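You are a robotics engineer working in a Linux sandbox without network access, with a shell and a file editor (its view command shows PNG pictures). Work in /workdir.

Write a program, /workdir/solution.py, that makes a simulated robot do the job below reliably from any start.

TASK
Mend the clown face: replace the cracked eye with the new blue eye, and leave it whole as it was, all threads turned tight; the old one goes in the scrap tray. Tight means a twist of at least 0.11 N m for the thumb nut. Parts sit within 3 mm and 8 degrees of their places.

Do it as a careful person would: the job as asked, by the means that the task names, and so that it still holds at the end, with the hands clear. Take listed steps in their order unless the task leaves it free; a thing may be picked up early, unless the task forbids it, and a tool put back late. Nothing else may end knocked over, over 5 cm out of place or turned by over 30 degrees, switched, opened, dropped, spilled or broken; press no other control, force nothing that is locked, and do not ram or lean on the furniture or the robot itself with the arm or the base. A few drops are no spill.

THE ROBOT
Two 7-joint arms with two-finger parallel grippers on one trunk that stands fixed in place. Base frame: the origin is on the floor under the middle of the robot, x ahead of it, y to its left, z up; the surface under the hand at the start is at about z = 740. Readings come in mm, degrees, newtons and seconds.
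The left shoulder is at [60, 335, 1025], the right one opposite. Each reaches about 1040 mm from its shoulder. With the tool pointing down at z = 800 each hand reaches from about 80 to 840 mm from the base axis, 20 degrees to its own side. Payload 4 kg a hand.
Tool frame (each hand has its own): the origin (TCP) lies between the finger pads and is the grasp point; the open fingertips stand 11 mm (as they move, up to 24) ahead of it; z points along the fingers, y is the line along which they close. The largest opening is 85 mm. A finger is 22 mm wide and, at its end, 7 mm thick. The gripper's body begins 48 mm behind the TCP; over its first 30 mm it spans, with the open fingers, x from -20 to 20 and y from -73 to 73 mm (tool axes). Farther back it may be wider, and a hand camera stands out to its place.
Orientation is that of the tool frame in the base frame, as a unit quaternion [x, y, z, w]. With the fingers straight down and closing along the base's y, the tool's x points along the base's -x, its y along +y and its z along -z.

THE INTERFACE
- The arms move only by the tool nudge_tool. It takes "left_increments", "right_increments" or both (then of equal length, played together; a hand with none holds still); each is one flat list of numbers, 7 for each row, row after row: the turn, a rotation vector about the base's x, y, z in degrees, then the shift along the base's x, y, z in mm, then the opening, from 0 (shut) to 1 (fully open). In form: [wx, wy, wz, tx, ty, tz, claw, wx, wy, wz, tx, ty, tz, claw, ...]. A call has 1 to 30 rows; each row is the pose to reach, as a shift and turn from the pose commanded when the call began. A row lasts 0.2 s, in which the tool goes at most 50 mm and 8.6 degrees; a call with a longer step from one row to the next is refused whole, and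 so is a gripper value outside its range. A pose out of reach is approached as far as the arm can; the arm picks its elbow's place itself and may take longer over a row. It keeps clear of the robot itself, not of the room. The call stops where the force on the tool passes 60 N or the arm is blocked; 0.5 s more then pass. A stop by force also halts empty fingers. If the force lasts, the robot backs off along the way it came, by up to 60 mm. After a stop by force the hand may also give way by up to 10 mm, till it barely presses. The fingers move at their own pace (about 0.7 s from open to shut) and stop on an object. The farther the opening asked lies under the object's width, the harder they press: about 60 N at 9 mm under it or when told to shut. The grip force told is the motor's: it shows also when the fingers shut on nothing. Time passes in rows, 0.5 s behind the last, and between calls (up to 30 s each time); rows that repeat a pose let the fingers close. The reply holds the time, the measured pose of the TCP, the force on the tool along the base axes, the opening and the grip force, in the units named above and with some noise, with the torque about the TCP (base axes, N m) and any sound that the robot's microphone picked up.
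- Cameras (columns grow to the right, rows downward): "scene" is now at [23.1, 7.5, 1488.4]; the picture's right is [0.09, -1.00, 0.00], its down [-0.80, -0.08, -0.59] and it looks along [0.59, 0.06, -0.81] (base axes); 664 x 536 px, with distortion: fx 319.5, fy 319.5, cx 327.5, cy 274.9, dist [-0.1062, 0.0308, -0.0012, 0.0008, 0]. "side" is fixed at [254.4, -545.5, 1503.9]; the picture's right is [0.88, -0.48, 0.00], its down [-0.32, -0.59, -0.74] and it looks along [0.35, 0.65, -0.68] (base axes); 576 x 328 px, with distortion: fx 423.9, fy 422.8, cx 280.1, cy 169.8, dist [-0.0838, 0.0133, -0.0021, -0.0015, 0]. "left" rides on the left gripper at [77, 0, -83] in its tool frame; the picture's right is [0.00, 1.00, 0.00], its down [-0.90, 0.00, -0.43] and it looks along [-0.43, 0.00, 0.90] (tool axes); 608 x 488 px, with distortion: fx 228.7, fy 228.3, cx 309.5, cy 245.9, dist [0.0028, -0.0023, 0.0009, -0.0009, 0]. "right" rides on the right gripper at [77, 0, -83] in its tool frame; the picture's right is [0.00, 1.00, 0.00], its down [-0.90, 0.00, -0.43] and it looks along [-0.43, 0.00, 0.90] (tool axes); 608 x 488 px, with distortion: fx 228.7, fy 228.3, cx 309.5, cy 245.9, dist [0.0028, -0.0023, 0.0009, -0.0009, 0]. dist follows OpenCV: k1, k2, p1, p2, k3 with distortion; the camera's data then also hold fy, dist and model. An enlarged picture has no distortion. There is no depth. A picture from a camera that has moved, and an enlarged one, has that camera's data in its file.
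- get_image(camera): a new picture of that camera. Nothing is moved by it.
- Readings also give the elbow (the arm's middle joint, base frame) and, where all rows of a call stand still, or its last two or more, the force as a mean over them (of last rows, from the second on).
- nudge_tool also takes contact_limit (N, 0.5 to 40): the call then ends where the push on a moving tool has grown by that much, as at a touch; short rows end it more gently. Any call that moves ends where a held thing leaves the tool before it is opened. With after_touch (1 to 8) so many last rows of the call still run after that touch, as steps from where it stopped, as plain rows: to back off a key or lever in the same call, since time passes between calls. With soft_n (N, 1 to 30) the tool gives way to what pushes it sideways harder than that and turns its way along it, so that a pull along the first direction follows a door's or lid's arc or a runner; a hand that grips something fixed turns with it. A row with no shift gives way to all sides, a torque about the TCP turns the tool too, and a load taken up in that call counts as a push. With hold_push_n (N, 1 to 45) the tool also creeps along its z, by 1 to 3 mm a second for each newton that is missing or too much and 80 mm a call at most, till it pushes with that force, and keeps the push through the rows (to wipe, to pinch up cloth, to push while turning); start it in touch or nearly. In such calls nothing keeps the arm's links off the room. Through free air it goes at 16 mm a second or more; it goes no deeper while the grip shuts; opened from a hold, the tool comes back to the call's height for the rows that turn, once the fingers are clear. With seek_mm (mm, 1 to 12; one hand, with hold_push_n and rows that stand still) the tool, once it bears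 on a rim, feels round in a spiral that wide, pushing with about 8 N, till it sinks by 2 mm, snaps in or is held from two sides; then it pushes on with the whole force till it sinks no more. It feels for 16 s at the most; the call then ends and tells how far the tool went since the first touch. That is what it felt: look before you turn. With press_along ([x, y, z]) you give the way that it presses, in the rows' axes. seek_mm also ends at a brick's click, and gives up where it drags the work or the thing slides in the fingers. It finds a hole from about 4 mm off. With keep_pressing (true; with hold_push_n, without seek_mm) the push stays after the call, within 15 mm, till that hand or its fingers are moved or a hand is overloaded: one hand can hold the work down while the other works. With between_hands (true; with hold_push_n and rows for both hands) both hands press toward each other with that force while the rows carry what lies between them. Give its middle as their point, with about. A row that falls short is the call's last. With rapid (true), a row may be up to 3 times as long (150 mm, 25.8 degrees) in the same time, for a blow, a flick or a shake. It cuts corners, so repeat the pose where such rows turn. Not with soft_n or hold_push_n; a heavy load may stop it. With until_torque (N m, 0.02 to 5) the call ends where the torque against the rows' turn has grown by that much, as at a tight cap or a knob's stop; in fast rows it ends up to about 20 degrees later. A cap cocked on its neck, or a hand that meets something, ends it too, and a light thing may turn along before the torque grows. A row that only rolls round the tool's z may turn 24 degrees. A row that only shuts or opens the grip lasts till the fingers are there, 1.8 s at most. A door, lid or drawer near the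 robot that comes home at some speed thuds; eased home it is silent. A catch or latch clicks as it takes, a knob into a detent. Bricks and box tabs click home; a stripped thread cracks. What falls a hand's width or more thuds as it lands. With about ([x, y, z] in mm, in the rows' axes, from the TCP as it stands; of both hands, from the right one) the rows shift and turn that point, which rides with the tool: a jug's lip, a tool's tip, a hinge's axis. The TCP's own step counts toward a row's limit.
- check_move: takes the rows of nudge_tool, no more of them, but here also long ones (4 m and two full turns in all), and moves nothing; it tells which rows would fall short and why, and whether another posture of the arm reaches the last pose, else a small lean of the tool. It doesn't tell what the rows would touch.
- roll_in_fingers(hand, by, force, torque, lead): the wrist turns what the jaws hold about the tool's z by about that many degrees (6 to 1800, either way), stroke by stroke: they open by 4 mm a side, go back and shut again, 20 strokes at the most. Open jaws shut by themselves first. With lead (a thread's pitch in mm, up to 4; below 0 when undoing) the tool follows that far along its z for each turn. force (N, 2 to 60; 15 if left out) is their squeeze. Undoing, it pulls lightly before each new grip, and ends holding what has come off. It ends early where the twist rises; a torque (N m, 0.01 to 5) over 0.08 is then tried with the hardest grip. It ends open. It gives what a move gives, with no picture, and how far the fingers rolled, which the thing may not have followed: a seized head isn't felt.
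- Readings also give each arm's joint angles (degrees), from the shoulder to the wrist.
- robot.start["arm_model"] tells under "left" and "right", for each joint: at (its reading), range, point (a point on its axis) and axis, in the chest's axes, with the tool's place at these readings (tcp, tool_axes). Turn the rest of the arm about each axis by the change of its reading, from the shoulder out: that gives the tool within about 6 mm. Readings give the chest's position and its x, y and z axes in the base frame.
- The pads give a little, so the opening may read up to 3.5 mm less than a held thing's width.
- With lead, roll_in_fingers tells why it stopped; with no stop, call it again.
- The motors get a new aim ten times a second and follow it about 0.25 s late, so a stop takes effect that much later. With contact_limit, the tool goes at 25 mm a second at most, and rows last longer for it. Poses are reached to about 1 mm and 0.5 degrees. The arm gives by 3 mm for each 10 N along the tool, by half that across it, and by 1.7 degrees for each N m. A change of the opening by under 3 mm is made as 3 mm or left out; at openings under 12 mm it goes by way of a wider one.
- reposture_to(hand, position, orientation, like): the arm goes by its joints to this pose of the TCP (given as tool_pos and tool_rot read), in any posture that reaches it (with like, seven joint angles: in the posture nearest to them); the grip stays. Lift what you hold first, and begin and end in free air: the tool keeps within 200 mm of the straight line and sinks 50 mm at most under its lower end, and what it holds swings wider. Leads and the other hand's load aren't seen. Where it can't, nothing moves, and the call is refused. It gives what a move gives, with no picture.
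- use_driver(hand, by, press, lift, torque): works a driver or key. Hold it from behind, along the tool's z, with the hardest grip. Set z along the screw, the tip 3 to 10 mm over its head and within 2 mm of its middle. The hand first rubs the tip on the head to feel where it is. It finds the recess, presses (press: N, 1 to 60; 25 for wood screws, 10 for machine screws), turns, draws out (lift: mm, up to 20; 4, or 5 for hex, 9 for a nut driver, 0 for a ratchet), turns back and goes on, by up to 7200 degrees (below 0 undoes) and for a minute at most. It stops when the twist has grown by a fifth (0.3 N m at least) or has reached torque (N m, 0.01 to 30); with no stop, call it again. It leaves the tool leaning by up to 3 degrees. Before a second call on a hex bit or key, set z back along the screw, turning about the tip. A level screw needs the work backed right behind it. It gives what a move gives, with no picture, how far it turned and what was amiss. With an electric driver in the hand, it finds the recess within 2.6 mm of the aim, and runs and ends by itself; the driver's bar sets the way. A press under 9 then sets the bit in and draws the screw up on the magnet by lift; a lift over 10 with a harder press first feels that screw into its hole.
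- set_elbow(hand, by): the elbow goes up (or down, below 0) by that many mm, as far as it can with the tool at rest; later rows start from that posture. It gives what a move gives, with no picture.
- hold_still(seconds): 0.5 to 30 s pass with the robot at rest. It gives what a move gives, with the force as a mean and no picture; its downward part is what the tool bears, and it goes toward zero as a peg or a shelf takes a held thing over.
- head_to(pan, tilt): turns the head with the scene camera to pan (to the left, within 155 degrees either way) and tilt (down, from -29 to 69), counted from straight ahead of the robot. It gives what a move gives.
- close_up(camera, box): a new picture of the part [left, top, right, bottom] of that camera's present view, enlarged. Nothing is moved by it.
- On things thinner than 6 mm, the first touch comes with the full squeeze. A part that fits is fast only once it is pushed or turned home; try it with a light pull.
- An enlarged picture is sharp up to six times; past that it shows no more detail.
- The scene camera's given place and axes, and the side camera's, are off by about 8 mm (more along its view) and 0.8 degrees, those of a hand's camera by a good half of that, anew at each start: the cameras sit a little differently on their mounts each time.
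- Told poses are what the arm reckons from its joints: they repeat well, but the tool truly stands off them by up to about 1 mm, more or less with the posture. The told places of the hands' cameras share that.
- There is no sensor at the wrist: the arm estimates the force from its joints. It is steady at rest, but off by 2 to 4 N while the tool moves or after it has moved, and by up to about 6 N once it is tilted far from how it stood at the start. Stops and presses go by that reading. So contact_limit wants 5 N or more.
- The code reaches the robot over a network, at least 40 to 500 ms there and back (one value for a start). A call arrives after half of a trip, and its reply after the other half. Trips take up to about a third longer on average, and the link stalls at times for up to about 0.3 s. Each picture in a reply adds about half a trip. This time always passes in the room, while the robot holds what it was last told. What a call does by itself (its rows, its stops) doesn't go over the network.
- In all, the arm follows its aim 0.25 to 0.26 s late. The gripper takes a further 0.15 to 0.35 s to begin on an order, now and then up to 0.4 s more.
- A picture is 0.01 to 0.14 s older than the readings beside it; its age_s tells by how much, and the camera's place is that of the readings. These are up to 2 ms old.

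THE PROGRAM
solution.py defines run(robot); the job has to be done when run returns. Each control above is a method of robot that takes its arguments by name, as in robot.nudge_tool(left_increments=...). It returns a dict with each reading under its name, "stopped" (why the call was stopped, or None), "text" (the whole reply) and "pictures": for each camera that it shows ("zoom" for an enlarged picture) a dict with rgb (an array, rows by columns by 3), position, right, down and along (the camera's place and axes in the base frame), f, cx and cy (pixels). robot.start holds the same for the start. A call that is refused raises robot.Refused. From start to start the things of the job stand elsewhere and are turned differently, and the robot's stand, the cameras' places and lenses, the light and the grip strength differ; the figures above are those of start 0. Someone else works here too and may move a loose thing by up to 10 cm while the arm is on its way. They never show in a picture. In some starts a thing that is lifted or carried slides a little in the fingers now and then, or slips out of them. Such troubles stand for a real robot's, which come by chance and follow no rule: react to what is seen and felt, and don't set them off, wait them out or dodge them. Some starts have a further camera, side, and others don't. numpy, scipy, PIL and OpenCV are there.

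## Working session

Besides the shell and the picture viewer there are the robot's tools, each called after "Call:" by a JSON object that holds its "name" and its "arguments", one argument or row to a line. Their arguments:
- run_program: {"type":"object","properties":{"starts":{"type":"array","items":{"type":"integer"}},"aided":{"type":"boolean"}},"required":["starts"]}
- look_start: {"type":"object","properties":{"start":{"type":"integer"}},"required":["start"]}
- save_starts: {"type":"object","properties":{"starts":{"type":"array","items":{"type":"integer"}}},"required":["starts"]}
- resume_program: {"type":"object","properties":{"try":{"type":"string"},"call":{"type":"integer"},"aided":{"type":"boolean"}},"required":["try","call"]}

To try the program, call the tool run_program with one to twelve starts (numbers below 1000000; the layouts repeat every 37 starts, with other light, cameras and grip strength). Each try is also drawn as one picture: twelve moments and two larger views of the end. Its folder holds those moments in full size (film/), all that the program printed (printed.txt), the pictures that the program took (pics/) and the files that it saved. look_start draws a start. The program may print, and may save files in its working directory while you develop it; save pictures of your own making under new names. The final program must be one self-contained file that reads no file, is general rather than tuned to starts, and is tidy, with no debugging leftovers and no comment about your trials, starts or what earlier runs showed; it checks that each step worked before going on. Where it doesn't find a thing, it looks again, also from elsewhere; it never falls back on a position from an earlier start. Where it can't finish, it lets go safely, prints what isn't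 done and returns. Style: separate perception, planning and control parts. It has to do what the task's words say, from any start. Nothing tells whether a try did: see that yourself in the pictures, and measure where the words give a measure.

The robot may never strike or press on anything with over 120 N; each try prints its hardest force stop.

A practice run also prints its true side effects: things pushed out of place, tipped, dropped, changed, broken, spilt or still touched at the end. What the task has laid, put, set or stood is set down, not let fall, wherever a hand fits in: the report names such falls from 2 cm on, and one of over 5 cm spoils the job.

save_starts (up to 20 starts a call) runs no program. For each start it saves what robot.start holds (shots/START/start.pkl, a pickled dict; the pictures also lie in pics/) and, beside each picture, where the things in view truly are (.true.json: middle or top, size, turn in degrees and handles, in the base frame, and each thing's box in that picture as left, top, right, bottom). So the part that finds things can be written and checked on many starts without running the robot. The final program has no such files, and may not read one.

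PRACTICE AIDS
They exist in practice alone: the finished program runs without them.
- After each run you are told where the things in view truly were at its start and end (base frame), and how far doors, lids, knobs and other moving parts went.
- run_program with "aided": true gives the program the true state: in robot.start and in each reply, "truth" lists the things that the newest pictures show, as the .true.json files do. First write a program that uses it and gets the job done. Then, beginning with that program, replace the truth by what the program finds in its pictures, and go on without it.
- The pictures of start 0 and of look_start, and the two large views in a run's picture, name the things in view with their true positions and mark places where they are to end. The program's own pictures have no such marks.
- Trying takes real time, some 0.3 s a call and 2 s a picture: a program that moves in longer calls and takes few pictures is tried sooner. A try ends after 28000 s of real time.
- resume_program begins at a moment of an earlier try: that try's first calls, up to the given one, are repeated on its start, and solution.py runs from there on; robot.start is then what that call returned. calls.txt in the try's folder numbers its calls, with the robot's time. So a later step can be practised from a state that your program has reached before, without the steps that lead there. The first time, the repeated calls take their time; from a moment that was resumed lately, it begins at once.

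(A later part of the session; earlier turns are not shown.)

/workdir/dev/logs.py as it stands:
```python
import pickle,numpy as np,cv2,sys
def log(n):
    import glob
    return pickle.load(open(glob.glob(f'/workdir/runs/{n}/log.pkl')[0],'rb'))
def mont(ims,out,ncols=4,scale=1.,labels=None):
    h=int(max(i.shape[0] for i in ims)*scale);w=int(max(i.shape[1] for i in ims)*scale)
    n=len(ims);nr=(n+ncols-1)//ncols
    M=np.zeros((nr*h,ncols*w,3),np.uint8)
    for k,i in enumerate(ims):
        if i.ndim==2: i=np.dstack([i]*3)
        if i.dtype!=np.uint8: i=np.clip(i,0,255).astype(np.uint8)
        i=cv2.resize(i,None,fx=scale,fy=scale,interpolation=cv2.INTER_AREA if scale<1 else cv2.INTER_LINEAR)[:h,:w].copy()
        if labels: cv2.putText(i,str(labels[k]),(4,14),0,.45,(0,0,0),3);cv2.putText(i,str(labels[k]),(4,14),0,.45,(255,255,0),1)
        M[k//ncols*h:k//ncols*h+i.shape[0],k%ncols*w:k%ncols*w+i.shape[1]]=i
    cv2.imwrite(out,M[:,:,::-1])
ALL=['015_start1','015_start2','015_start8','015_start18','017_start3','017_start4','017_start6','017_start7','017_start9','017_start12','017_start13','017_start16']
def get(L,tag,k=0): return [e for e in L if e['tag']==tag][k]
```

```bash
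cd /workdir && cat src/e_plan.py
```

```text
# ======================================================================================
# Planning: the workplace, the arm's reach, grasps and routes
# ======================================================================================

CHART_SIZE = 900
HOVER = 50.0
FINGER_PLAY = 9.0
CARRY_HEIGHT = 58.0


class Bench:
    """What is known of the workplace: the table, the head, and where each part lies.

    The charts have a cell for each square millimetre of the table round the head.
    """

    def __init__(self, head):
        self.head = head
        self.table = head[2, 3] - HEAD_ABOVE_TABLE
        self.places = {PLATE: head}
        self.corner = head[:2, 3] - CHART_SIZE / 2
        self.free = np.ones((CHART_SIZE, CHART_SIZE), bool)
        self.clutter = np.zeros((CHART_SIZE, CHART_SIZE), np.float32)

    def part_solids(self, without=None):
        return [carry(place, solid) for part, place in self.places.items()
                if part is not without for solid in part.solids]

    def solids(self, without=None):
        return [carry(self.head, solid) for solid in HEAD_SOLIDS] + self.part_solids(without)

    def cells(self, points):
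        cells = np.clip(np.round(points[..., :2] - self.corner), 0, CHART_SIZE - 1).astype(int)
        return cells[..., 0], cells[..., 1]

    def chart(self, views):
        """Marks the table as free where it shows wood or a known thing, and the rest as clutter.

        Clutter is taken to rise steeply from its edge, as a leaning leaflet does.
        """
        grid = np.dstack([*np.indices(self.free.shape), np.zeros(self.free.shape)])
        grid += [*self.corner, self.table]
        free, seen = np.zeros_like(self.free), np.zeros_like(self.free)
        for view in views:
            known = cv2.dilate(view.cover(self.solids()).view(np.uint8), disc(5)) > 0
            plain = ((view.material('wood') > 0.5) | known) & ~view.cover(view.blinds)
            pixels = view.project(grid)[0]
            free |= view.holds(pixels) & (sample(plain.view(np.uint8), pixels) > 0)
            seen |= view.holds(pixels)
        free = cv2.morphologyEx(free.view(np.uint8), cv2.MORPH_OPEN, disc(3))
        regions = ndimage.label(cv2.morphologyEx(free, cv2.MORPH_CLOSE, disc(3)))[0]
        self.free = regions == 1 + np.argmax(np.bincount(regions.ravel(), minlength=2)[1:])
        depth = ndimage.distance_transform_edt(~self.free)
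        self.clutter = (np.minimum(2 * depth, 270) * seen).astype(np.float32)


class Relief:
    """A height map of all that the hand has to keep clear of."""

    def __init__(self, bench, without=None):
        self.bench = bench
        heights = bench.clutter + np.float32(bench.table)
        for solid in bench.solids(without):
            layer = np.zeros_like(heights)
            hull = cv2.convexHull(np.column_stack(bench.cells(solid)[::-1]).astype(np.int32))
            np.maximum(heights, cv2.fillConvexPoly(layer, hull, solid[:, 2].max()), out=heights)
        self.heights = {margin: cv2.dilate(heights, disc(margin)) for margin in (1, 3, 5, 10)}

    def gap(self, points, margin):
        """How high some points stand over whatever is within a margin of them."""
        return np.min(points[:, 2] - self.heights[margin][self.bench.cells(points)])

    def crowding(self, tool, part):
        """What it costs to come down to a pose with the fingers open round a part."""
        hand = hand_points(part.width + FINGER_PLAY)
        for margin, cost in ((5, 0.0), (3, 0.3), (1, 0.9)):
            if all(self.gap(carry(backed(tool, back), hand), margin) > 0 for back in (0, 20, HOVER)):
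                return cost
        return np.inf

    def open_spots(self, radius, count=4):
        """Spots on the table near the head with room for a thing, and what each costs."""
        bench = self.bench
        room = ndimage.distance_transform_edt(bench.free & (self.heights[1] < bench.table + 8))
        spots = np.dstack(np.indices(room.shape))[::10, ::10].reshape(-1, 2) + bench.corner
        spare = room[bench.cells(spots)] - radius
        away = np.linalg.norm(spots - bench.head[:2, 3], axis=1)
        costs = np.where((spare > 12) & (away < 280), away / 200 - np.minimum(spare, 45) / 20, np.inf)
        while count and np.isfinite(costs.min()):
            best, count = np.argmin(costs), count - 1
            yield spots[best], costs[best]
            costs[np.linalg.norm(spots - spots[best], axis=1) < 60] = np.inf


class Span:
    """Which poses of the tool an arm can take, and how it gets from one to another."""

    LENGTH = 725.0
    WRIST_TO_TCP = 309.5
    YAWS = (-42.0, 270.0)

    def __init__(self, reading, side):
        self.sign = 1 if side == 'left' else -1
        chest = pose(reading['chest position'], np.transpose(reading['chest axes']))
        self.shoulder = carry(chest, (60, 335 * self.sign, 0))

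    def angles(self, tools):
        """Yaw, lean and roll. The yaw counts the way round that the wrist's range allows."""
        yaw = np.degrees(np.arctan2(-tools[..., 0, 1], tools[..., 1, 1]))
        return (self.sign * ((self.sign * yaw + 66) % 360 - 66),
                np.degrees(np.arctan2(-tools[..., 2, 0], -tools[..., 2, 2])),
                np.degrees(np.arcsin(np.clip(tools[..., 2, 1], -1, 1))))

    def effort(self, tools, headroom=0.0):
        """How awkward poses are; infinite unless the arm can take them and also rise from them."""
        yaw, lean, roll = self.angles(tools)
        pointing, offset = tools[..., :3, 2], tools[..., :3, 3] - self.shoulder
        wrist = offset - self.WRIST_TO_TCP * pointing + UP * np.asarray(headroom)[..., None]
        outward = np.sum(unit(offset[..., :2]) * pointing[..., :2], axis=-1)
        possible = ((np.linalg.norm(wrist, axis=-1) < self.LENGTH) & (outward > -0.42)
                    & (self.YAWS[0] < self.sign * yaw) & (self.sign * yaw < self.YAWS[1])
                    & (np.abs(lean) < 72) & (np.abs(roll) < 30))
        return np.where(possible, np.abs(yaw) / 90 + np.abs(lean) / 20 + np.abs(roll) / 8, np.inf)

    def pulled_in(self, tool):
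        """A pose, drawn toward the shoulder as far as need be for the arm to reach it."""
        wrist = carry(tool, (0, 0, -self.WRIST_TO_TCP)) - self.shoulder
        radius = np.sqrt(max((self.LENGTH + 3) ** 2 - wrist[2] ** 2, 0))
        return shifted(tool, min(radius - np.linalg.norm(wrist[:2]), 0) * unit(wrist * [1, 1, 0]))

    def between(self, first, last, step, turn_step=7.0):
        """Poses from one to another, in steps no longer than those given."""
        begin, end = (np.array([*tool[:3, 3], *self.angles(tool)]) for tool in (first, last))
        count = max(1, np.linalg.norm(end[:3] - begin[:3]) / step,
                    np.linalg.norm(end[3:] - begin[3:]) / turn_step)
        return [self.pulled_in(tool_pose(row[:3], *row[3:]))
                for row in np.linspace(begin, end, 1 + int(np.ceil(count)))[1:]]


def plan_route(relief, span, start, goal, points):
    """Way points for the hand and its load: straight if that is clear, else up, over and down."""
    def is_clear(tool):
        placed = carry(tool, points)
        return relief.gap(placed, 10) > 7 and placed[:, 2].min() > relief.bench.table + CARRY_HEIGHT

    if np.linalg.norm((goal - start)[:2, 3]) < 4 and difference(start, goal)[1] < 5:
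        return [goal]
    for level in np.arange(min(start[2, 3], goal[2, 3]), relief.bench.table + 380, 5.0):
        first, last = (span.pulled_in(raised(tool, level)) for tool in (start, goal))
        if all(map(is_clear, [first, *span.between(first, last, 10.0)])):
            return [first, last, goal]
    return None


def plan_viewpoint(relief, span, points, target, distance, yaw=0.0, lean=0.0):
    """The pose nearest to the one asked for in which the fingers point at a target from free air."""
    options = [(abs(spin) / 90 + tip / 20 + more / 50,
                backed(tool_pose(target, yaw + spin, lean + tip), distance + more))
               for spin in (0, -20, 20, -40, 40) for tip in range(0, 46, 3)
               for more in (0, 25, 50, 90)]
    for _, tool in sorted(options, key=lambda option: option[0]):
        if (np.isfinite(span.effort(tool, max(0, relief.bench.table + 130 - tool[2, 3])))
                and relief.gap(carry(tool, points), 10) > 10):
            return tool
    return None


@lru_cache(None)
def grasps_of(part):
    """Poses of the tool on a part, in the part's frame, and what each costs."""
    fingers, grasps, costs = np.vstack(finger_solids(part.width)), [], []
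    for lean in (0, *np.outer((2, 4, 6, 9, 12, 16, *range(20, 101, 5)), (1, -1)).ravel()):
        for back in (0, 3.5):
            tool = backed(tool_pose((0, 0, 0), 0, lean), PINCH_AHEAD + back)
            lift = max(0.0, part.floor - part.pinch[2] - carry(tool, fingers)[:, 2].min())
            if lift < 5:
                grasps += [upright(part.pinch + UP * lift, spin) @ tool for spin in part.spins]
                costs += [back / 2] * len(part.spins)
    return np.array(grasps), np.array(costs)


def work_effort(bench, span, tools):
    return span.effort(tools, np.maximum(HOVER, bench.table + 135 - tools[..., 2, 3]))


Plan = namedtuple('Plan', 'cost grasp goal')


def plan_put(relief, span, part, grasps, costs, goals):
    """Pairs of a grasp and a goal for a part that the hand can serve, the easiest first."""
    if not len(goals) or not len(grasps):
        return []
    places, prices = (np.array(column) for column in zip(*goals))
    totals = costs[:, None] + prices + work_effort(relief.bench, span, places @ grasps[:, None])
    plans = []
    for index in np.argsort(totals, axis=None)[:6000]:
        way, goal = divmod(index, len(places))
        if len(plans) == 150 or np.isinf(totals[way, goal]):
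            break
        cost = totals[way, goal] + relief.crowding(places[goal] @ grasps[way], part)
        if np.isfinite(cost):
            plans.append(Plan(cost, grasps[way], places[goal]))
    return sorted(plans, key=lambda plan: plan.cost)


def plan_carry(relief, span, part, goals):
    """The same for a part that has still to be picked up from where it lies."""
    grasps, costs = grasps_of(part)
    tools = relief.bench.places[part] @ grasps
    costs = costs + work_effort(relief.bench, span, tools)
    for index in np.flatnonzero(np.isfinite(costs)):
        costs[index] += relief.crowding(tools[index], part)
    possible = np.isfinite(costs)
    return plan_put(relief, span, part, grasps[possible], costs[possible], goals)


# Destinations. Each offers goals, as poses with a cost, and tells whether a part has arrived.


class Seat:
    """A part's own place in the head."""

    tolerance = 2.3

    def __init__(self, place):
        self.place = place

    def goals(self, relief, part):
        spins = range(0, 360, 10) if part.is_round else [0]
        return [(self.place @ upright((0, 0, 0), spin), 0.0) for spin in spins]

    def depth(self, part):
        return part.depth

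    def has(self, bench, part):
        place = bench.places[part]
        distance, angle = difference(place, self.place)
        return distance < 2.2 and (tilt_of(place) if part.is_round else angle) < 5


class Parking:
    """Any open spot on the table; a part is stood upright there if the hand can do so."""

    tolerance = 6.0

    def goals(self, relief, part):
        bench, goals = relief.bench, []
        for spot, cost in relief.open_spots(part.radius):
            for heading in range(0, 360, 10):
                place = upright((*spot, bench.table), bearing(bench.head[:, 0]) + heading)
                askew = 0 if part.is_round else abs(wrapped(heading)) / 60
                goals.append((place @ pose(-part.centre * [1, 1, 0]), cost + askew))
                if part.is_round and heading % 30 == 0:
                    goals.append((place @ part.lying, cost + 10 + abs(heading - 180) / 30))
        return goals

    def depth(self, part):
        return 0.0

    def has(self, bench, part):
        return carry(bench.places[part], part.points)[:, 2].min() < bench.table + 25


class Scrap:
    """The floor of the scrap tray."""

    tolerance = 6.0

    def goals(self, relief, part):
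        floor = relief.bench.places[TRAY] @ TRAY_FLOOR
        return [(floor @ pose(-carry(attitude, part.centre) * [1, 1, 0]) @ attitude, 0.0)
                for rest in (np.eye(4), part.lying)
                for attitude in (upright((0, 0, 0), spin) @ rest for spin in range(0, 360, 10))]

    def depth(self, part):
        return 20.0

    def has(self, bench, part):
        middle = carry(inverse(bench.places[TRAY]) @ bench.places[part], part.centre)
        return bool(np.all(np.abs(middle) < (34, 26, 26)))
```

```bash
cd /workdir && cat src/f_arm.py
```

```text
# ======================================================================================
# Control: the arm and its camera
# ======================================================================================

SHUT = 0.0


class Setback(Exception):
    """Something did not go as planned; the step may be tried again."""


class Arm:
    """One arm. Its rows count from the pose last commanded, so that pose is kept as `aim`."""

    def __init__(self, robot, side):
        self.robot, self.side, self.reply = robot, side, robot.start
        self.span = Span(self.reply, side)
        self.aim, self.grip = self.tool, min(self.opening, WIDE_OPEN)

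    def reading(self, name):
        return self.reply[f'{self.side}_{name}']

    @property
    def tool(self):
        axes = Rotation.from_quat(self.reading('tool_rot')).as_matrix()
        return pose(self.reading('tool_pos'), axes)

    @property
    def opening(self):
        return self.reading('opening')

    def increments(self, rows):
        flat = [(*turn_vector(tool @ inverse(self.aim)), *(tool - self.aim)[:3, 3], grip / WIDE_OPEN)
                for tool, grip in rows]
        return {f'{self.side}_increments': np.ravel(flat).tolist()}

    def can_follow(self, tools):
        """Asks the robot whether the arm can go through some poses one after the other."""
        path = [tool for first, last in zip([self.aim, *tools], tools)
                for tool in self.span.between(first, last, 300.0, 60.0)]
        rows = self.increments([(tool, self.grip) for tool in path[:30]])
        try:
            return 'fall short' not in self.robot.check_move(**rows)['text']
        except self.robot.Refused:
            return True

    def play(self, rows, **options):
        """Runs rows of (pose, opening), and tells whether they were stopped on the way."""
        try:
            self.reply = self.robot.nudge_tool(**self.increments(rows), **options)
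        except self.robot.Refused as refusal:
            raise Setback(f'a move was refused ({refusal})') from refusal
        (last, self.grip), text = rows[-1], self.reply['text']
        way = (last - self.aim)[:3, 3]
        if 'now the measured one' in text or 'out of reach' in text:
            self.aim = self.tool
        elif self.reply['stopped'] and way @ way > 1:
            self.aim = shifted(self.aim, way * (way @ (self.tool - self.aim)[:3, 3]) / (way @ way))
        else:
            self.aim = last
        if 'left the tool' in text:
            raise Setback('the part slipped out of the fingers')
        return bool(self.reply['stopped'])

    def move(self, target, grip=None, step=30.0, rest=0, **options):
        """Goes straight to a pose, and tells whether it was stopped on the way."""
        tools = self.span.between(self.aim, target, step) + [target] * rest
        rows = [(tool, self.grip if grip is None else grip) for tool in tools]
        size = 30 if difference(self.aim, target)[1] < 150 else 20
        return any(self.play(rows[at:at + size], **options) for at in range(0, len(rows), size))

    def glide(self, target, grip=None, rest=1):
        """A move through free air, which also keeps the aim true to where the tool is."""
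        for _ in range(2):
            if self.move(target, grip, rest=rest):
                raise Setback('the arm was stopped in free air')
            distance, angle = difference(self.tool, target)
            if distance < 2.5 and angle < 2:
                spin = turn(0.2 * turn_vector(self.tool @ inverse(target)))
                self.aim = shifted(pose(target[:3, 3], spin @ target[:3, :3]),
                                   0.2 * (self.tool - target)[:3, 3])
                return
            self.aim = self.tool
        raise Setback('the arm does not reach that far')

    def set_grip(self, grip):
        self.play([(self.aim, grip)] * 2)

    def feel_toward(self, target, force, step):
        """Goes toward a pose until something holds the tool up; tells how far short it ends.

        The force reading wavers in a move, so a stop only counts if a second try gets no farther.
        """
        way, short = unit((target - self.aim)[:3, 3]), np.inf
        while True:
            stopped = self.move(target, step=step, contact_limit=force)
            before, short = short, float(way @ (target - self.tool)[:3, 3])
            if not stopped or short > before - 1.0:
                return short


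class Sight:
    """Enlarged pictures, which have no distortion, from an arm's camera or else from the head's."""

    def __init__(self, robot, arm=None):
        self.robot, self.arm, self.camera = robot, arm, Camera()
        self.name = arm.side if arm else 'scene'
        picture = robot.get_image(camera=self.name)['pictures'][self.name]
        self.camera.wood = wood_colour(picture['rgb'])
        self.size = np.array(picture['rgb'].shape[1::-1])
        self.focal, self.centre = picture['f'], np.array([picture['cx'], picture['cy']])
        self.offsets = []

    def snap(self, middle, share):
        """A view of a share of the picture's width and height round a pixel."""
        half = self.size * np.clip(share, 0.12, 1) / 2
        middle = np.clip(middle, half, self.size - half)
        box = [int(round(edge)) for edge in (*(middle - half), *(middle + half))]
        picture = self.robot.close_up(camera=self.name, box=box)['pictures']['zoom']
        if not self.arm:
            return View(picture, self.camera)
        # A hand camera's told place is up to date, but stands off the arm's own readings.
        tool = told_pose(picture) @ inverse(CAMERA_IN_TOOL)
        self.offsets.append((tool - self.arm.tool)[:3, 3])
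        place = tool[:3, 3] - np.median(self.offsets, axis=0)
        return View(picture, self.camera, place, self.arm.opening)

    def wide(self):
        return self.snap(self.size / 2, 1.0)

    def zoom(self, point, radius):
        """A view from the hand of a ball round a point."""
        local = carry(inverse(self.arm.tool @ CAMERA_IN_TOOL @ self.camera.mount), point)
        scale = self.focal / max(local[2], 30.0)
        return self.snap(self.centre + scale * local[:2], 2 * scale * radius / self.size[1])


class Hand:
    """An arm with its camera on the bench: it looks, picks up and puts down."""

    def __init__(self, arm, sight, bench):
        self.arm, self.sight, self.bench, self.span = arm, sight, bench, arm.span
        self.hold = None
        self.last_seen = {}

    # Getting about and looking.

    def points(self, grip):
        """The hand, with its fingers anywhere from now to that opening, and its load."""
        if self.hold is None:
            return np.vstack([hand_points(round(self.arm.opening)), hand_points(round(grip))])
        part = self.hold.part
        return np.vstack([hand_points(part.width), carry(self.hold.place, part.points)])

    def travel(self, tool, grip=None):
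        """Goes to a pose, clear of everything. Empty fingers take their new opening up in the air."""
        arm = self.arm
        grip = arm.grip if grip is None or self.hold else grip
        route = plan_route(Relief(self.bench), self.span, arm.aim, tool, self.points(grip))
        if route is None:
            raise Setback('there is no clear way')
        if difference(arm.aim, route[0])[0] > 1 and len(route) > 1:
            arm.glide(route[0], rest=0)
        if len(route) > 1 and difference(route[1], tool)[0] > 1:
            arm.glide(route[1], grip, rest=0)
        arm.glide(tool, grip, rest=2)

    def go_and_face(self, target, distance, yaw=0.0, lean=0.0):
        """Points the open fingers at a target; the yaw counts toward the arm's own side."""
        tool = plan_viewpoint(Relief(self.bench), self.span, self.points(WIDE_OPEN), target, distance,
                              yaw * self.span.sign, lean)
        if tool is None:
            raise Setback('there is no room to look')
        self.travel(tool, WIDE_OPEN)

    def with_load(self, view):
        if self.hold:
            place = view.tool @ self.hold.place
            view.blinds += [carry(place, solid) for solid in self.hold.part.solids]
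        return view

    def view_of(self, part, place, border=10.0):
        return self.sight.zoom(carry(place, part.centre), part.radius + border)

    def forget(self, part):
        if part in self.bench.places:
            self.last_seen[part] = carry(self.bench.places.pop(part), part.centre)

    def confirm(self, part, reach=4.0):
        """Looks at a part where it should be and corrects its place; tells how far that was off."""
        bench = self.bench
        place = bench.places[part]
        view = self.with_load(self.view_of(part, place))
        found = refine(part, place, [view], bench.solids(part), reach)
        if found.score < part.sure:
            self.forget(part)
            raise Setback(f'the {part.name} is not where it should be')
        bench.places[part] = found.place
        return difference(found.place, place)[0]

    def examine(self, part, lead):
        """Looks closely from two sides at what may be a part, and notes its place if it is."""
        bench, views = self.bench, []
        for yaw in (0, 55):
            self.go_and_face(lead, 85 + part.radius, yaw)
            views.append(self.with_load(self.sight.zoom(lead, part.radius + 40)))
        points = sorted(middles(part, views, bench.table, bench.part_solids(part)),
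                        key=lambda point: np.linalg.norm(point - lead))
        for point in points[:2]:
            found = recognise(part, point, views, bench.table, bench.solids(part))
            if found.score > part.sure:
                bench.places[part] = found.place
                return True
        return False

    def leads(self, part, tried):
        """Patches on the table that may be a part, in a wide view from where the hand is."""
        bench = self.bench
        view = self.with_load(self.sight.wide())
        return [patch.place for patch in patches(view, part, bench.table, bench.part_solids(part))
                if bench.clutter[bench.cells(patch.place)] < 2 * part.radius + 15
                and np.linalg.norm(patch.place - bench.head[:3, 3]) < 350
                and all(np.linalg.norm(patch.place - other) > 15 for other in tried)]

    def search(self, part):
        """Looks for a part: first round where it was last seen, then from all round the head."""
        head, tried = self.bench.head[:3, 3], []
        near = self.last_seen.get(part, head)
        outlooks = [(near, 0), *((head + (x, y, 0), yaw) for yaw in (0, 80)
                                 for x, y in ((0, 0), (-130, 0), (0, 140), (0, -140)))]
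        for target, yaw in outlooks:
            with suppress(Setback):
                self.go_and_face([*target[:2], self.bench.table], 200, yaw)
                for _ in range(3):
                    leads = self.leads(part, tried)
                    if not leads:
                        break
                    tried.append(min(leads, key=lambda lead: np.linalg.norm(lead - near)))
                    if self.examine(part, tried[-1]):
                        return
        raise Setback(f'the {part.name} is nowhere to be seen')

    # Picking up.

    def first_in_reach(self, plans, source=None):
        """The first plan that the robot, too, takes to be within the arm's reach."""
        for plan in plans[:1] + plans[1::12]:
            places = [plan.goal] if source is None else [source, plan.goal]
            if self.arm.can_follow([shifted(place @ plan.grasp, UP * height)
                                    for place in places for height in (HOVER, 0, HOVER)]):
                return plan
        return None

    def choose_grasp(self, part, destination):
        """A grasp for the way to a destination, or else for a stop on the table to change grip."""
        relief = Relief(self.bench, part)
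        for stop in (destination, Parking()):
            plans = plan_carry(relief, self.span, part, stop.goals(relief, part))
            plan = self.first_in_reach(plans, self.bench.places[part])
            if plan:
                return plan.grasp, stop
        raise Setback(f'the hand cannot get at the {part.name}')

    def take(self, part, grasp):
        """Looks, comes down round a part, looks again, grips it and lifts it."""
        arm, bench = self.arm, self.bench
        self.travel(backed(bench.places[part] @ grasp, HOVER), part.width + FINGER_PLAY)
        if self.confirm(part) > 0.7:
            arm.glide(backed(bench.places[part] @ grasp, HOVER), rest=0)
        if arm.feel_toward(bench.places[part] @ grasp, 8, 8.0) > 2.5:
            self.forget(part)
            raise Setback(f'the fingers met something on their way to the {part.name}')
        if self.confirm(part, 3.0) > 2.5:
            raise Setback(f'the {part.name} has moved')
        arm.set_grip(SHUT)
        if abs(arm.opening - part.width) > 2.5:
            self.forget(part)
            raise Setback(f'the fingers did not get hold of the {part.name}')
        place = bench.places[part]
        hold = take_hold(part, place, self.view_of(part, place), bench.solids(part))
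        self.lift(hold)

    def lift(self, hold):
        """Draws a gripped part out of its seat. Only the face plate may need a pull."""
        arm, part = self.arm, hold.part
        start = arm.aim
        if not Parking().has(self.bench, part):
            clear = shifted(start, UP * (part.depth + 2))
            stuck = (arm.move(clear, step=4.0) if part is PLATE
                     else arm.feel_toward(clear, 10, 4.0) > 2.5)
            if stuck:
                arm.move(start, step=4.0)
                raise Setback(f'the {part.name} does not come off')
        self.hold = hold
        self.forget(part)

    # Putting down.

    def check_load(self):
        """Looks at the part in the fingers; tells whether it lies as it did before."""
        before, arm = self.hold, self.arm
        if abs(arm.opening - before.part.width) > 6:
            raise Setback(f'the {before.part.name} is no longer in the fingers')
        after = check_hold(before, self.view_of(before.part, arm.tool @ before.place))
        self.hold = after or before
        return after is before

    def choose_goal(self, destination):
        part, relief = self.hold.part, Relief(self.bench)
        plans = plan_put(relief, self.span, part, inverse(self.hold.place)[None], np.zeros(1),
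                         destination.goals(relief, part))
        plan = self.first_in_reach(plans)
        if plan is None:
            raise Setback(f'the {part.name} cannot be put down as it is held')
        return plan.goal

    def put(self, destination):
        """Carries the held part over a destination, lowers it until it bears and lets go."""
        arm, part = self.arm, self.hold.part
        goal = self.choose_goal(destination)
        clearance = UP * (destination.depth(part) + 10)
        self.travel(shifted(goal @ inverse(self.hold.place), clearance))
        if not self.check_load():
            goal = self.choose_goal(destination)
            self.travel(shifted(goal @ inverse(self.hold.place), clearance))
        tool = goal @ inverse(self.hold.place)
        height = self.lower(tool)
        if isinstance(destination, Seat) and height > destination.tolerance:
            arm.play([(arm.aim, SHUT)] * 2, hold_push_n=6, seek_mm=3, press_along=[0, 0, -1])
            arm.aim = arm.tool
            height = self.lower(pose([*arm.aim[:2, 3], tool[2, 3]], arm.aim[:3, :3]))
        if not -6 < height < destination.tolerance:
            arm.move(shifted(arm.aim, clearance + UP * max(0, -height)), step=4.0)
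            raise Setback(f'the {part.name} does not go down into its place')
        self.let_go(pose([*(arm.tool @ self.hold.place)[:2, 3], goal[2, 3]], goal[:3, :3]))
        self.confirm(part)

    def lower(self, tool):
        """Lowers the load until it bears; tells how far above the given pose the tool then is."""
        return self.arm.feel_toward(shifted(tool, -8 * UP), 5, 2.5) - 8

    def let_go(self, place):
        part, self.hold = self.hold.part, None
        self.bench.places[part] = place
        self.arm.set_grip(part.width + FINGER_PLAY)
        self.arm.glide(backed(self.arm.aim, HOVER), rest=2)

    def recover(self):
        """After a setback: lays down what is still held, and leaves the fingers open and clear."""
        arm = self.arm
        for _ in range(2):
            if self.hold and abs(arm.opening - self.hold.part.width) < 6:
                with suppress(Setback):
                    return self.put(Parking())
        if self.hold and arm.opening < self.hold.part.width - 6:
            self.last_seen[self.hold.part] = carry(arm.tool, (0, 0, PINCH_AHEAD))
            self.hold = None
        with suppress(Setback):
            if not self.hold:
                arm.set_grip(max(arm.grip, 27))
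            arm.glide(raised(arm.aim, self.bench.table + 130))
```

```bash
cd /workdir && cat src/g_job.py; cat dev/hook.py; cat dev/lib.py
```

```text
# ======================================================================================
# Control: the steps of the job
# ======================================================================================

REST_PLACES = {'left': (380, 400, 1080), 'right': (380, -400, 1080)}
TRIES = 7


def find_head(robot, arms):
    """Finds the clown's face with the head camera and makes sure of it with the nearer hand."""
    for pan, tilt in ((0, 50), (0, 38), (30, 50), (-30, 50), (0, 62)):
        robot.head_to(pan=pan, tilt=tilt)
        scene = Sight(robot)
        view = scene.snap(scene.centre - (0, 0.03 * scene.size[1]), 0.5)
        scene.camera.wood = wood_colour(view.rgb)
        for nose in noses(view)[:2]:
            arm = arms['left' if nose.place[1] > 0 else 'right']
            with suppress(Setback):
                return approach_face(robot, arm, nose.place)
            arm.glide(tool_pose(REST_PLACES[arm.side]))
    raise Setback('the clown face is nowhere to be seen')


def approach_face(robot, arm, nose):
    """Looks at a supposed nose from two high places; gives a hand with a first idea of the bench."""
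    stands = [tool_pose(nose + (-100, 0, 170)), tool_pose(nose + (-60, 70 * arm.span.sign, 170))]
    if not all(np.isfinite(arm.span.effort(stand)) for stand in stands):
        raise Setback('the face is out of reach')
    arm.glide(stands[0], WIDE_OPEN, rest=2)
    sight = Sight(robot, arm)
    wide_views, close_views = [sight.wide()], [sight.zoom(nose, 75)]
    sight.camera.mount = mount_by_fingers(wide_views[0]).mount
    arm.glide(stands[1], rest=2)
    wide_views.append(sight.wide())
    close_views.append(sight.zoom(nose, 75))
    fits = [recognise_face(point, close_views)
            for point in middles(PLATE, close_views, nose[2] - PLATE.middle[2])
            if np.linalg.norm(point - nose) < 60]
    if not fits or max(found.score for found in fits) < 0.5:
        raise Setback('that is not the face')
    bench = Bench(max(fits, key=lambda found: found.score).place)
    bench.chart(wide_views)
    hand = Hand(arm, sight, bench)
    calibrate(hand, wide_views, close_views)
    return hand, wide_views


def calibrate(hand, wide_views, views):
    """Views the face from many sides, which tells both its place and the camera's on the hand."""
    sight, head = hand.sight, hand.bench.head
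    nose = carry(head, PLATE.middle)
    for distance, yaw, lean in ((120, 0, 0), (60, 0, 18), (60, -30, 5), (55, 0, 0), (55, 35, 0),
                                (55, 75, 0), (110, 75, 0)):
        hand.go_and_face(nose, distance, yaw, lean)
        views.append(sight.zoom(nose - 8 * UP, 45))
        if distance > 100:
            wide_views.append(sight.wide())
    finger_view = sight.zoom(carry(hand.arm.tool, (0, 0, -3)), 50)
    for reach in (5.0, 1.5):
        head, score, sight.camera.mount = mount_by_face(head, views, finger_view, reach)
    if score < 0.7:
        raise Setback('the views of the face do not agree')
    hand.bench = Bench(head)
    hand.bench.chart(wide_views)


class ThumbScrew:
    """Turns the thumb nut on its stud in short strokes that keep the fingers clear of the eyes."""

    SWING = 38.0
    OFF_CENTRE = 5.0
    OPEN, LIGHT, FIRM = 24.0, 12.0, 8.0
    RISE_PER_STROKE = 0.19
    TWIST, LAST_TWIST = 0.16, 0.25

    def __init__(self, hand, seat):
        self.hand, self.arm, self.seat = hand, hand.arm, seat
        self.height = 0.0

    def tool(self, angle, push=0.0):
        place = self.seat[:3, 3] + UP * (max(self.height + 25.2, 26.3) - push)
        return tool_pose(place, bearing(self.seat[:, 0]) + angle) @ pose((self.OFF_CENTRE, 0, 0))

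    def straddle(self, way):
        """Brings the open fingers down round the nut, to where a stroke begins."""
        tool = self.tool(-way * self.SWING)
        self.hand.travel(backed(tool, HOVER), self.OPEN)
        self.measure()
        if self.arm.feel_toward(tool, 8, 8.0) > 2.5:
            raise Setback('the fingers do not get down round the thumb nut')

    def measure(self):
        """Looks how high the nut stands over its seat."""
        bench, guess = self.hand.bench, shifted(self.seat, UP * self.height)
        view = self.hand.view_of(NUT, guess)
        found = fit(NUT.shape, guess, [view], (0.15, 0.15, 4, 0, 0, 0), others=bench.solids(NUT))
        if found.score < 0.5:
            self.hand.forget(NUT)
            raise Setback('the thumb nut is not on its stud')
        self.height = found.place[2, 3] - self.seat[2, 3]
        bench.places[NUT] = shifted(self.seat, UP * self.height)

    def strokes(self, way, grip):
        """Three strokes, anticlockwise for way 1, and a look at what they did."""
        angles, rows = way * np.linspace(-self.SWING, self.SWING, 5), []
        push = 0.2 if way < 0 else -0.05
        self.arm.move(self.tool(angles[0]), self.OPEN)
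        for _ in range(3):
            rows += [(self.tool(angle, push * index), grip) for index, angle in enumerate(angles)]
            self.height = np.clip(self.height + way * self.RISE_PER_STROKE, 0, THREAD_LENGTH + 1)
            rows += [(self.tool(angle), self.OPEN) for angle in angles[::-1]]
        self.arm.play(rows)
        self.measure()

    def undo(self):
        """Turns the nut until it has risen off its thread, and a little more."""
        self.straddle(1)
        spare = 0
        for _ in range(20):
            self.strokes(1, self.FIRM if self.height < 1 else self.LIGHT)
            spare += self.height > THREAD_LENGTH - 0.9
            if spare == 3:
                return
        raise Setback('the thumb nut does not come loose')

    def run_down(self):
        """Turns the nut down until it is all but seated."""
        self.straddle(-1)
        start = self.height
        for batch in range(18):
            if self.height < 0.6:
                return
            if batch == 5 and self.height > start - 1.2:
                break
            self.strokes(-1, self.LIGHT)
        raise Setback('the thumb nut does not take its thread')

    def firm_stroke(self, twist, swing):
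        """A slow stroke with a firm grip that ends at a twist; tells whether it met that at once."""
        arm = self.arm
        arm.move(self.tool(self.SWING), self.OPEN)
        arm.set_grip(self.FIRM)
        start = arm.tool
        rows = [(self.tool(self.SWING - angle), self.FIRM) for angle in np.arange(4, swing + 1, 4)]
        at_once = arm.play(rows, until_torque=twist) and difference(arm.tool, start)[1] < 20
        arm.set_grip(self.OPEN)
        return at_once

    def tighten(self):
        """Turns on until three strokes in a row meet the twist at once, then nips the nut up.

        One such stop alone proves little, since the torque reading wavers.
        """
        stops = 0
        for _ in range(24):
            stops = stops + 1 if self.firm_stroke(self.TWIST, 2 * self.SWING) else 0
            if stops == 3:
                self.firm_stroke(self.LAST_TWIST, 20)
                self.measure()
                if self.height < 1.2:
                    return
                break
        raise Setback('the thumb nut does not get tight')


class Repair:
    """The steps of the job, each of which is tried again after a setback."""

    def __init__(self, hand, wide_views):
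        self.hand, self.bench, self.wide_views = hand, hand.bench, wide_views
        self.seats = {PLATE: self.bench.head}

    def steps(self):
        return [('finding the scrap tray and the new eye', self.find_supplies),
                ('taking off the face plate', lambda: self.bring(PLATE, Parking())),
                ('telling the cracked eye from the good one', self.look_inside),
                ('taking off the thumb nut', self.remove_nut),
                ('taking off the eye clamp', lambda: self.bring(CLAMP, Parking())),
                ('putting the cracked eye into the scrap tray', self.scrap_old_eye),
                ('putting in the new eye', self.fit_eyes),
                ('putting the eye clamp back', lambda: self.bring(CLAMP, Seat(self.seats[CLAMP]))),
                ('turning the thumb nut tight', self.fit_nut),
                ('snapping the face plate on', self.fit_plate),
                ('making sure that the cracked eye is in the tray', self.check_scrap)]

    def attempt(self, step):
        for tries_left in reversed(range(TRIES)):
            try:
                return step()
            except Setback:
                self.hand.recover()
                if not tries_left:
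                    raise

    def locate(self, part):
        """Finds a part whose place is not known; one that fell may well be back in its seat."""
        hand = self.hand
        if part not in self.bench.places and part in self.seats:
            middle = carry(self.seats[part], part.centre)
            if np.linalg.norm((hand.last_seen[part] - middle)[:2]) < 40:
                with suppress(Setback):
                    hand.go_and_face(middle, 75)
                    self.bench.places[part] = self.seats[part]
                    hand.confirm(part)
        if part not in self.bench.places:
            hand.search(part)

    def look_at(self, part):
        """Makes sure of a part's place, and searches for it if it has gone."""
        if part in self.bench.places:
            self.hand.go_and_face(carry(self.bench.places[part], part.centre), 70 + part.radius)
            with suppress(Setback):
                self.hand.confirm(part)
        self.locate(part)

    def bring(self, part, destination):
        """Takes a part to a destination unless it is there, with a change of grip if need be."""
        for _ in range(3):
            self.locate(part)
            if destination.has(self.bench, part):
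                return
            grasp, stop = self.hand.choose_grasp(part, destination)
            self.hand.take(part, grasp)
            if isinstance(stop, Scrap):
                self.look_at(TRAY)
            self.hand.put(stop)
        if not destination.has(self.bench, part):
            raise Setback(f'the {part.name} does not stay in its place')

    def find_supplies(self):
        for part in (TRAY, NEW_EYE):
            self.locate(part)
        self.bench.chart(self.wide_views)

    def look_inside(self):
        """Notes where each part sits in the open head, and which of the eyes is the cracked one."""
        hand, bench, views = self.hand, self.bench, []
        middle = carry(bench.head, (-3, 0, 15))
        for yaw in (60, 0):
            hand.go_and_face(middle, 75, yaw)
            views.append(hand.sight.zoom(middle, 48))
        sockets = sorted((bench.head @ socket for socket in SOCKETS.values()),
                         key=lambda place: sum(blueness(view, place) for view in views))
        seats = {OLD_EYE: sockets[0], GOOD_EYE: sockets[1],
                 NUT: bench.head @ NUT_SEAT, CLAMP: bench.head @ CLAMP_SEAT}
        bench.places.update(seats)
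        for part, seat in seats.items():
            found = refine(part, seat, views, bench.solids(part), 2.0)
            if found.score < 0.5:
                raise Setback(f'the {part.name} is not to be seen in the head')
            bench.places[part] = self.seats[part] = found.place
        self.seats[NEW_EYE] = self.seats[OLD_EYE]
        self.screw = ThumbScrew(hand, self.seats[NUT])
        self.seats[NUT] = shifted(self.seats[NUT], UP * LOOSE_NUT_HEIGHT)

    def remove_nut(self):
        self.locate(NUT)
        if np.linalg.norm((self.bench.places[NUT] - self.seats[NUT])[:2, 3]) < 2:
            self.screw.undo()
        self.bring(NUT, Parking())

    def scrap_old_eye(self):
        self.locate(TRAY)
        self.bring(OLD_EYE, Scrap())

    def fit_eyes(self):
        self.bring(NEW_EYE, Seat(self.seats[NEW_EYE]))
        with suppress(Setback):
            self.hand.confirm(GOOD_EYE)
        self.bring(GOOD_EYE, Seat(self.seats[GOOD_EYE]))

    def fit_nut(self):
        """Sets the nut on its stud and turns it tight; one that does not catch is set on anew."""
        screw = self.screw
        if NUT not in self.bench.places or screw.height > THREAD_LENGTH - 1:
            self.bring(NUT, Parking())
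            self.bring(NUT, Seat(self.seats[NUT]))
            screw.height = LOOSE_NUT_HEIGHT
        screw.run_down()
        screw.tighten()

    def fit_plate(self):
        """Sets the face plate on and presses its nose with the shut fingertips until it snaps."""
        hand, arm, seat = self.hand, self.hand.arm, self.seats[PLATE]
        self.bring(PLATE, Seat(shifted(seat, UP * 1.4)))
        top = carry(seat, PLATE.middle + UP * 11)
        touch = plan_viewpoint(Relief(self.bench), hand.span, hand_points(0), top, tip_reach(0) + 15)
        hand.travel(touch, SHUT)
        arm.feel_toward(shifted(touch, -20 * UP), 6, 2.5)
        for _ in range(14):
            arm.move(shifted(arm.aim, -3 * UP), rest=1)
            snapped = 'snap' in arm.reply['text']
            if snapped or arm.reading('ft_force')[2] > 48:
                break
        arm.glide(backed(touch, 35))
        if not snapped:
            self.bring(PLATE, Parking())
            raise Setback('the face plate does not snap on')
        self.bench.places[PLATE] = seat

    def check_scrap(self):
        self.look_at(TRAY)
        with suppress(Setback):
            self.hand.confirm(OLD_EYE)
        self.scrap_old_eye()


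def run(robot):
    arms = {side: Arm(robot, side) for side in REST_PLACES}
    try:
        for side, arm in arms.items():
            arm.glide(tool_pose(REST_PLACES[side]))
        repair = Repair(*find_head(robot, arms))
    except Setback as setback:
        print(f'Nothing is done: {setback}.')
        return
    steps = repair.steps()
    try:
        while steps:
            repair.attempt(steps[0][1])
            steps.pop(0)
        print('The clown face is mended, and the cracked eye is in the scrap tray.')
    except Setback as setback:
        print(f'Gave up: {setback}. Not done: {"; ".join(name for name, _ in steps)}.')
    with suppress(Setback):
        repair.hand.travel(tool_pose(REST_PLACES[repair.hand.arm.side]))


# ---------------------------------------------------------------- dev only
import pickle, traceback, functools, time as _time
np.set_printoptions(precision=2, suppress=True, linewidth=200)
_OUT = open('out.txt', 'w', buffering=1); _LOG = []; _S = dict(t=0, truth=[], depth=0, n=0, hand=None)
_NAMES = {'new eye': 'blue eye', 'good eye': 'blue eye'}
def say(*a): print('[%4.0f c%d]' % (_S['t'], _S['n']) + ' ' * _S['depth'], *a, file=_OUT)
def _short(a):
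    if isinstance(a, Part): return a.name
    if isinstance(a, np.ndarray) and a.shape == (4, 4): return 'P%s%s' % (a[:3, 3].round(1), np.round(Span.angles(_S['span'], a)) if a[2, 2] < 0 and 'span' in _S else ' h%.1f t%.1f' % (bearing(a[:, 0]), tilt_of(a)))
    if isinstance(a, Fit): return 'Fit(%.2f %s)' % (a.score, _short(a.place))
    if isinstance(a, Hold): return 'Hold(%.2f pinch%s swing%.1f)' % (a.score, carry(a.place, a.part.pinch), np.degrees(np.arctan2(a.place[0, 2], -a.place[2, 2])))
    if isinstance(a, Plan): return 'Plan(%.2f %s)' % (a.cost, _short(a.goal @ a.grasp))
    if isinstance(a, float): return '%.2f' % a
    if isinstance(a, (bool, int, str, np.ndarray, type(None))): return str(a)
    if isinstance(a, (Seat, Parking, Scrap)): return type(a).__name__
    if isinstance(a, (tuple, list)) and len(a) < 5: return '(' + ' '.join(filter(None, map(_short, a))) + ')'
    return ''
def _truth(part, place):
    c = carry(place, part.centre)
    ts = sorted((t for t in _S['truth'] if t['name'] == _NAMES.get(part.name, part.name) and 'centre' in t), key=lambda t: np.linalg.norm(t['centre'] - c))
    return 'err%s yaw%s tilt%s' % ((c - ts[0]['centre']).round(1), ts[0].get('yaw'), ts[0].get('tilt')) if ts else ''
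def _wrap(owner, name, enter=True):
    f = owner[name] if isinstance(owner, dict) else getattr(owner, name)
    @functools.wraps(f)
    def g(*a, **k):
        args = ' '.join(filter(None, map(_short, a))) if enter else ' '.join(x.name for x in a if isinstance(x, Part))
        if enter: say(name, args)
        _S['depth'] += 1
        try: r = f(*a, **k)
        except Setback as e:
            if not hasattr(e, 'told'): e.told = 1; say('!! SETBACK', e)
            raise
        finally: _S['depth'] -= 1
        extra = ''
        if isinstance(r, Fit) and isinstance(a[0], Part): extra = _truth(a[0], r.place)
        if isinstance(r, Hold): extra = _truth(r.part, _LOG[-1]['tool'] @ r.place) + (' same' if r is a[0] else '')
        if name == 'measure': extra = 'h=%.2f ' % a[0].height + _truth(NUT, shifted(a[0].seat, UP * a[0].height))
        if name.startswith('mount'): extra = str(r.mount[:3, 3]) + str(turn_vector(r.mount))
        if r is not None or extra or not enter: say('=', name, '' if enter else args, _short(r), extra)
        return r
    if isinstance(owner, dict): owner[name] = g
    else: setattr(owner, name, g)
for _n in ('refine', 'take_hold', 'check_hold', 'recognise_face', 'mount_by_fingers', 'mount_by_face', 'blueness'): _wrap(globals(), _n, False)
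_refine = refine
def _quiet_recognise(f):
    def g(*a, **k):
        globals()['refine'] = _refine.__wrapped__
        try: return f(*a, **k)
        finally: globals()['refine'] = _refine
    return g
recognise = _quiet_recognise(recognise); _wrap(globals(), 'recognise', False)
for _n in ('search', 'examine', 'take', 'put', 'recover'): _wrap(Hand, _n)
for _n in ('first_in_reach', 'lower'): _wrap(Hand, _n, False)
for _n in ('undo', 'run_down', 'tighten'): _wrap(ThumbScrew, _n)
_wrap(ThumbScrew, 'measure', False); _wrap(Arm, 'feel_toward', False)
for _n in ('bring', 'look_inside', 'fit_plate', 'check_scrap', 'look_at', 'fit_nut'): _wrap(Repair, _n)
_wrap(globals(), 'approach_face')
_snap = Sight.snap
def _snap2(self, *a):
    v = _snap(self, *a)
    _LOG.append(dict(t=_S['t'], n=_S['n'], jpg=cv2.imencode('.jpg', v.rgb.astype(np.uint8), [cv2.IMWRITE_JPEG_QUALITY, 97, cv2.IMWRITE_JPEG_SAMPLING_FACTOR, cv2.IMWRITE_JPEG_SAMPLING_FACTOR_444])[1], pic={k: x for k, x in _S['pic'].items() if k != 'rgb'}, tool=v.tool, o=v.opening, mount=v.camera.mount, wood=v.camera.wood, truth=_S['truth'],
                     places={p.name: q for p, q in _S['hand'].bench.places.items()} if _S['hand'] else {}, head=_S['hand'].bench.head if _S['hand'] else None, hold=(_S['hand'].hold.part.name, *_S['hand'].hold[1:]) if _S['hand'] and _S['hand'].hold else None))
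    return v
Sight.snap = _snap2
_hi = Hand.__init__
def _hi2(self, *a): _hi(self, *a); _S['hand'] = self; _S['span'] = self.span
Hand.__init__ = _hi2
class _Spy:
    def __init__(s, r): s._r = r; s.start = r.start; s.Refused = r.Refused
    def __getattr__(s, n):
        def call(**k):
            try: r = getattr(s._r, n)(**k)
            except s.Refused as e: say('!! REFUSED', n, e); raise
            _S['n'] += 1; _S['t'] = r.get('time', _S['t'])
            if 'zoom' in r.get('pictures', {}): _S['truth'] = r.get('truth') or []; _S['pic'] = r['pictures']['zoom']
            side = 'left' if 'left_increments' in k else 'right'
            notes = [l for l in r['text'].split('\n') if l.startswith(('stopped', 'heard')) or 'reach' in l and 'every row' not in l or 'short' in l or 'first touch' in l]
            if notes or 'until_torque' in k or n == 'nudge_tool' and abs(r[side + '_ft_force'][2]) > 14:
                say('  >', n, ' | '.join(l.split(';')[0][:150] for l in notes).replace('the force on the tool changed by as much as was asked', 'touch'), *((r[side + '_tool_pos'], 'F', r[side + '_ft_force'], 'Tz', r[side + '_ft_torque'][2], 'o', r[side + '_opening'], 'g', r[side + '_grip_force'], 'yaw %.1f' % (bearing(Rotation.from_quat(r[side + '_tool_rot']).as_matrix()[:, 1]) - 90)) if n == 'nudge_tool' else ()))
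            return r
        return call
_run = run
def run(robot):
    try: _run(_Spy(robot))
    except Exception: say(traceback.format_exc()); print(traceback.format_exc()[-600:])
    finally: say('end'); pickle.dump(_LOG, open('views.pkl', 'wb'))
import sys;sys.path.insert(0,'/workdir/dev')
from logs import *
import glob
for f in sorted(glob.glob('/workdir/src/[a-z]_*.py')): exec(compile(open(f).read(),f,'exec'))
np.set_printoptions(precision=2,suppress=True,linewidth=170)
def tr(e,name,near=None):
    c=[t for t in e['truth'] if t['name']==name]
    if near is not None: c.sort(key=lambda t:np.linalg.norm(np.array(t['centre'][:2])-near[:2]))
    return c[0] if c else None
def miss(view,shape,place,others=(),reach=1.):
    m=find_edges(shape,place,view,view.frame,view.cover(view.blinds),[ConvexHull(s).equations for s in others],reach); px,sc=view.project(carry(place,m.points))
    return m,np.sum((m.edges-px)*m.normals,1)/sc
def draw(view,shape,place,others=(),gamma=1):
    im=(255*np.clip(view.rgb*(np.array([205,175,130])/view.camera.wood)/255,0,1)**gamma).astype(np.uint8).copy()
    bl=view.cover(view.blinds); im[bl]=im[bl]*.7+np.array([0,0,50])
    if shape is None: return im
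    m,ms=miss(view,shape,place,others,.8); px,sc=view.project(carry(place,m.points))
    for p,d,f in zip(px,ms,m.found):
        cv2.circle(im,tuple(np.round(p*8).astype(int)),9,(0,255,0) if f and abs(d)<max(.45,.9/sc.mean()) else (255,0,255),-1,cv2.LINE_AA,3)
    return im
CAL=[f'018_start{s}' for s in (0,5,14,15,9,11)]
def camtool(e): return View(e['pic'],None).told@inverse(CAMERA_IN_TOOL)
class Run:
    def __init__(s,n):
        s.n=n; s.L=log(n); s.cam=Camera(); s.cam.mount,s.b,s.H,s.nose,s.cam.wood=pickle.load(open('/workdir/dev/cal.pkl','rb'))[n]
        s.head=upright(s.nose+[7.9,0,-42.3]); s.table=s.head[2,3]-52.3
    def v(s,tag,k=0):
        e=s.L[tag] if isinstance(tag,int) else get(s.L,tag,k)
        v=View(e['pic'],s.cam,e['p'] if s.b is None else camtool(e)[:3,3]-s.b,e['o']); v.e=e; return v
PARTS={p.name:p for p in (PLATE,NUT,CLAMP,TRAY,OLD_EYE,NEW_EYE,GOOD_EYE)}
class Views:
    def __init__(s,n): s.n=n; s.L=pickle.load(open(f'/workdir/runs/{n}/views.pkl','rb'))
    def at(s,c):
        e=min(s.L,key=lambda e:abs(e['n']-c)); return s.view(e)
    def view(s,e):
        cam=Camera(); cam.mount,cam.wood=e['mount'],e['wood']
        if e['tool'] is not None and e['n']<30: cam.mount=s.L[-1]['mount']
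        v=View(dict(e['pic'],rgb=cv2.imdecode(e['jpg'],1)),cam,None if e['tool'] is None else e['tool'][:3,3],e['o']); v.e=e
        if e['head'] is not None:
            v.bench=Bench(e['head']); v.bench.places={PARTS[k]:p for k,p in e['places'].items()}
        v.hold=Hold(PARTS[e['hold'][0]],*e['hold'][1:]) if e['hold'] else None
        return v
```

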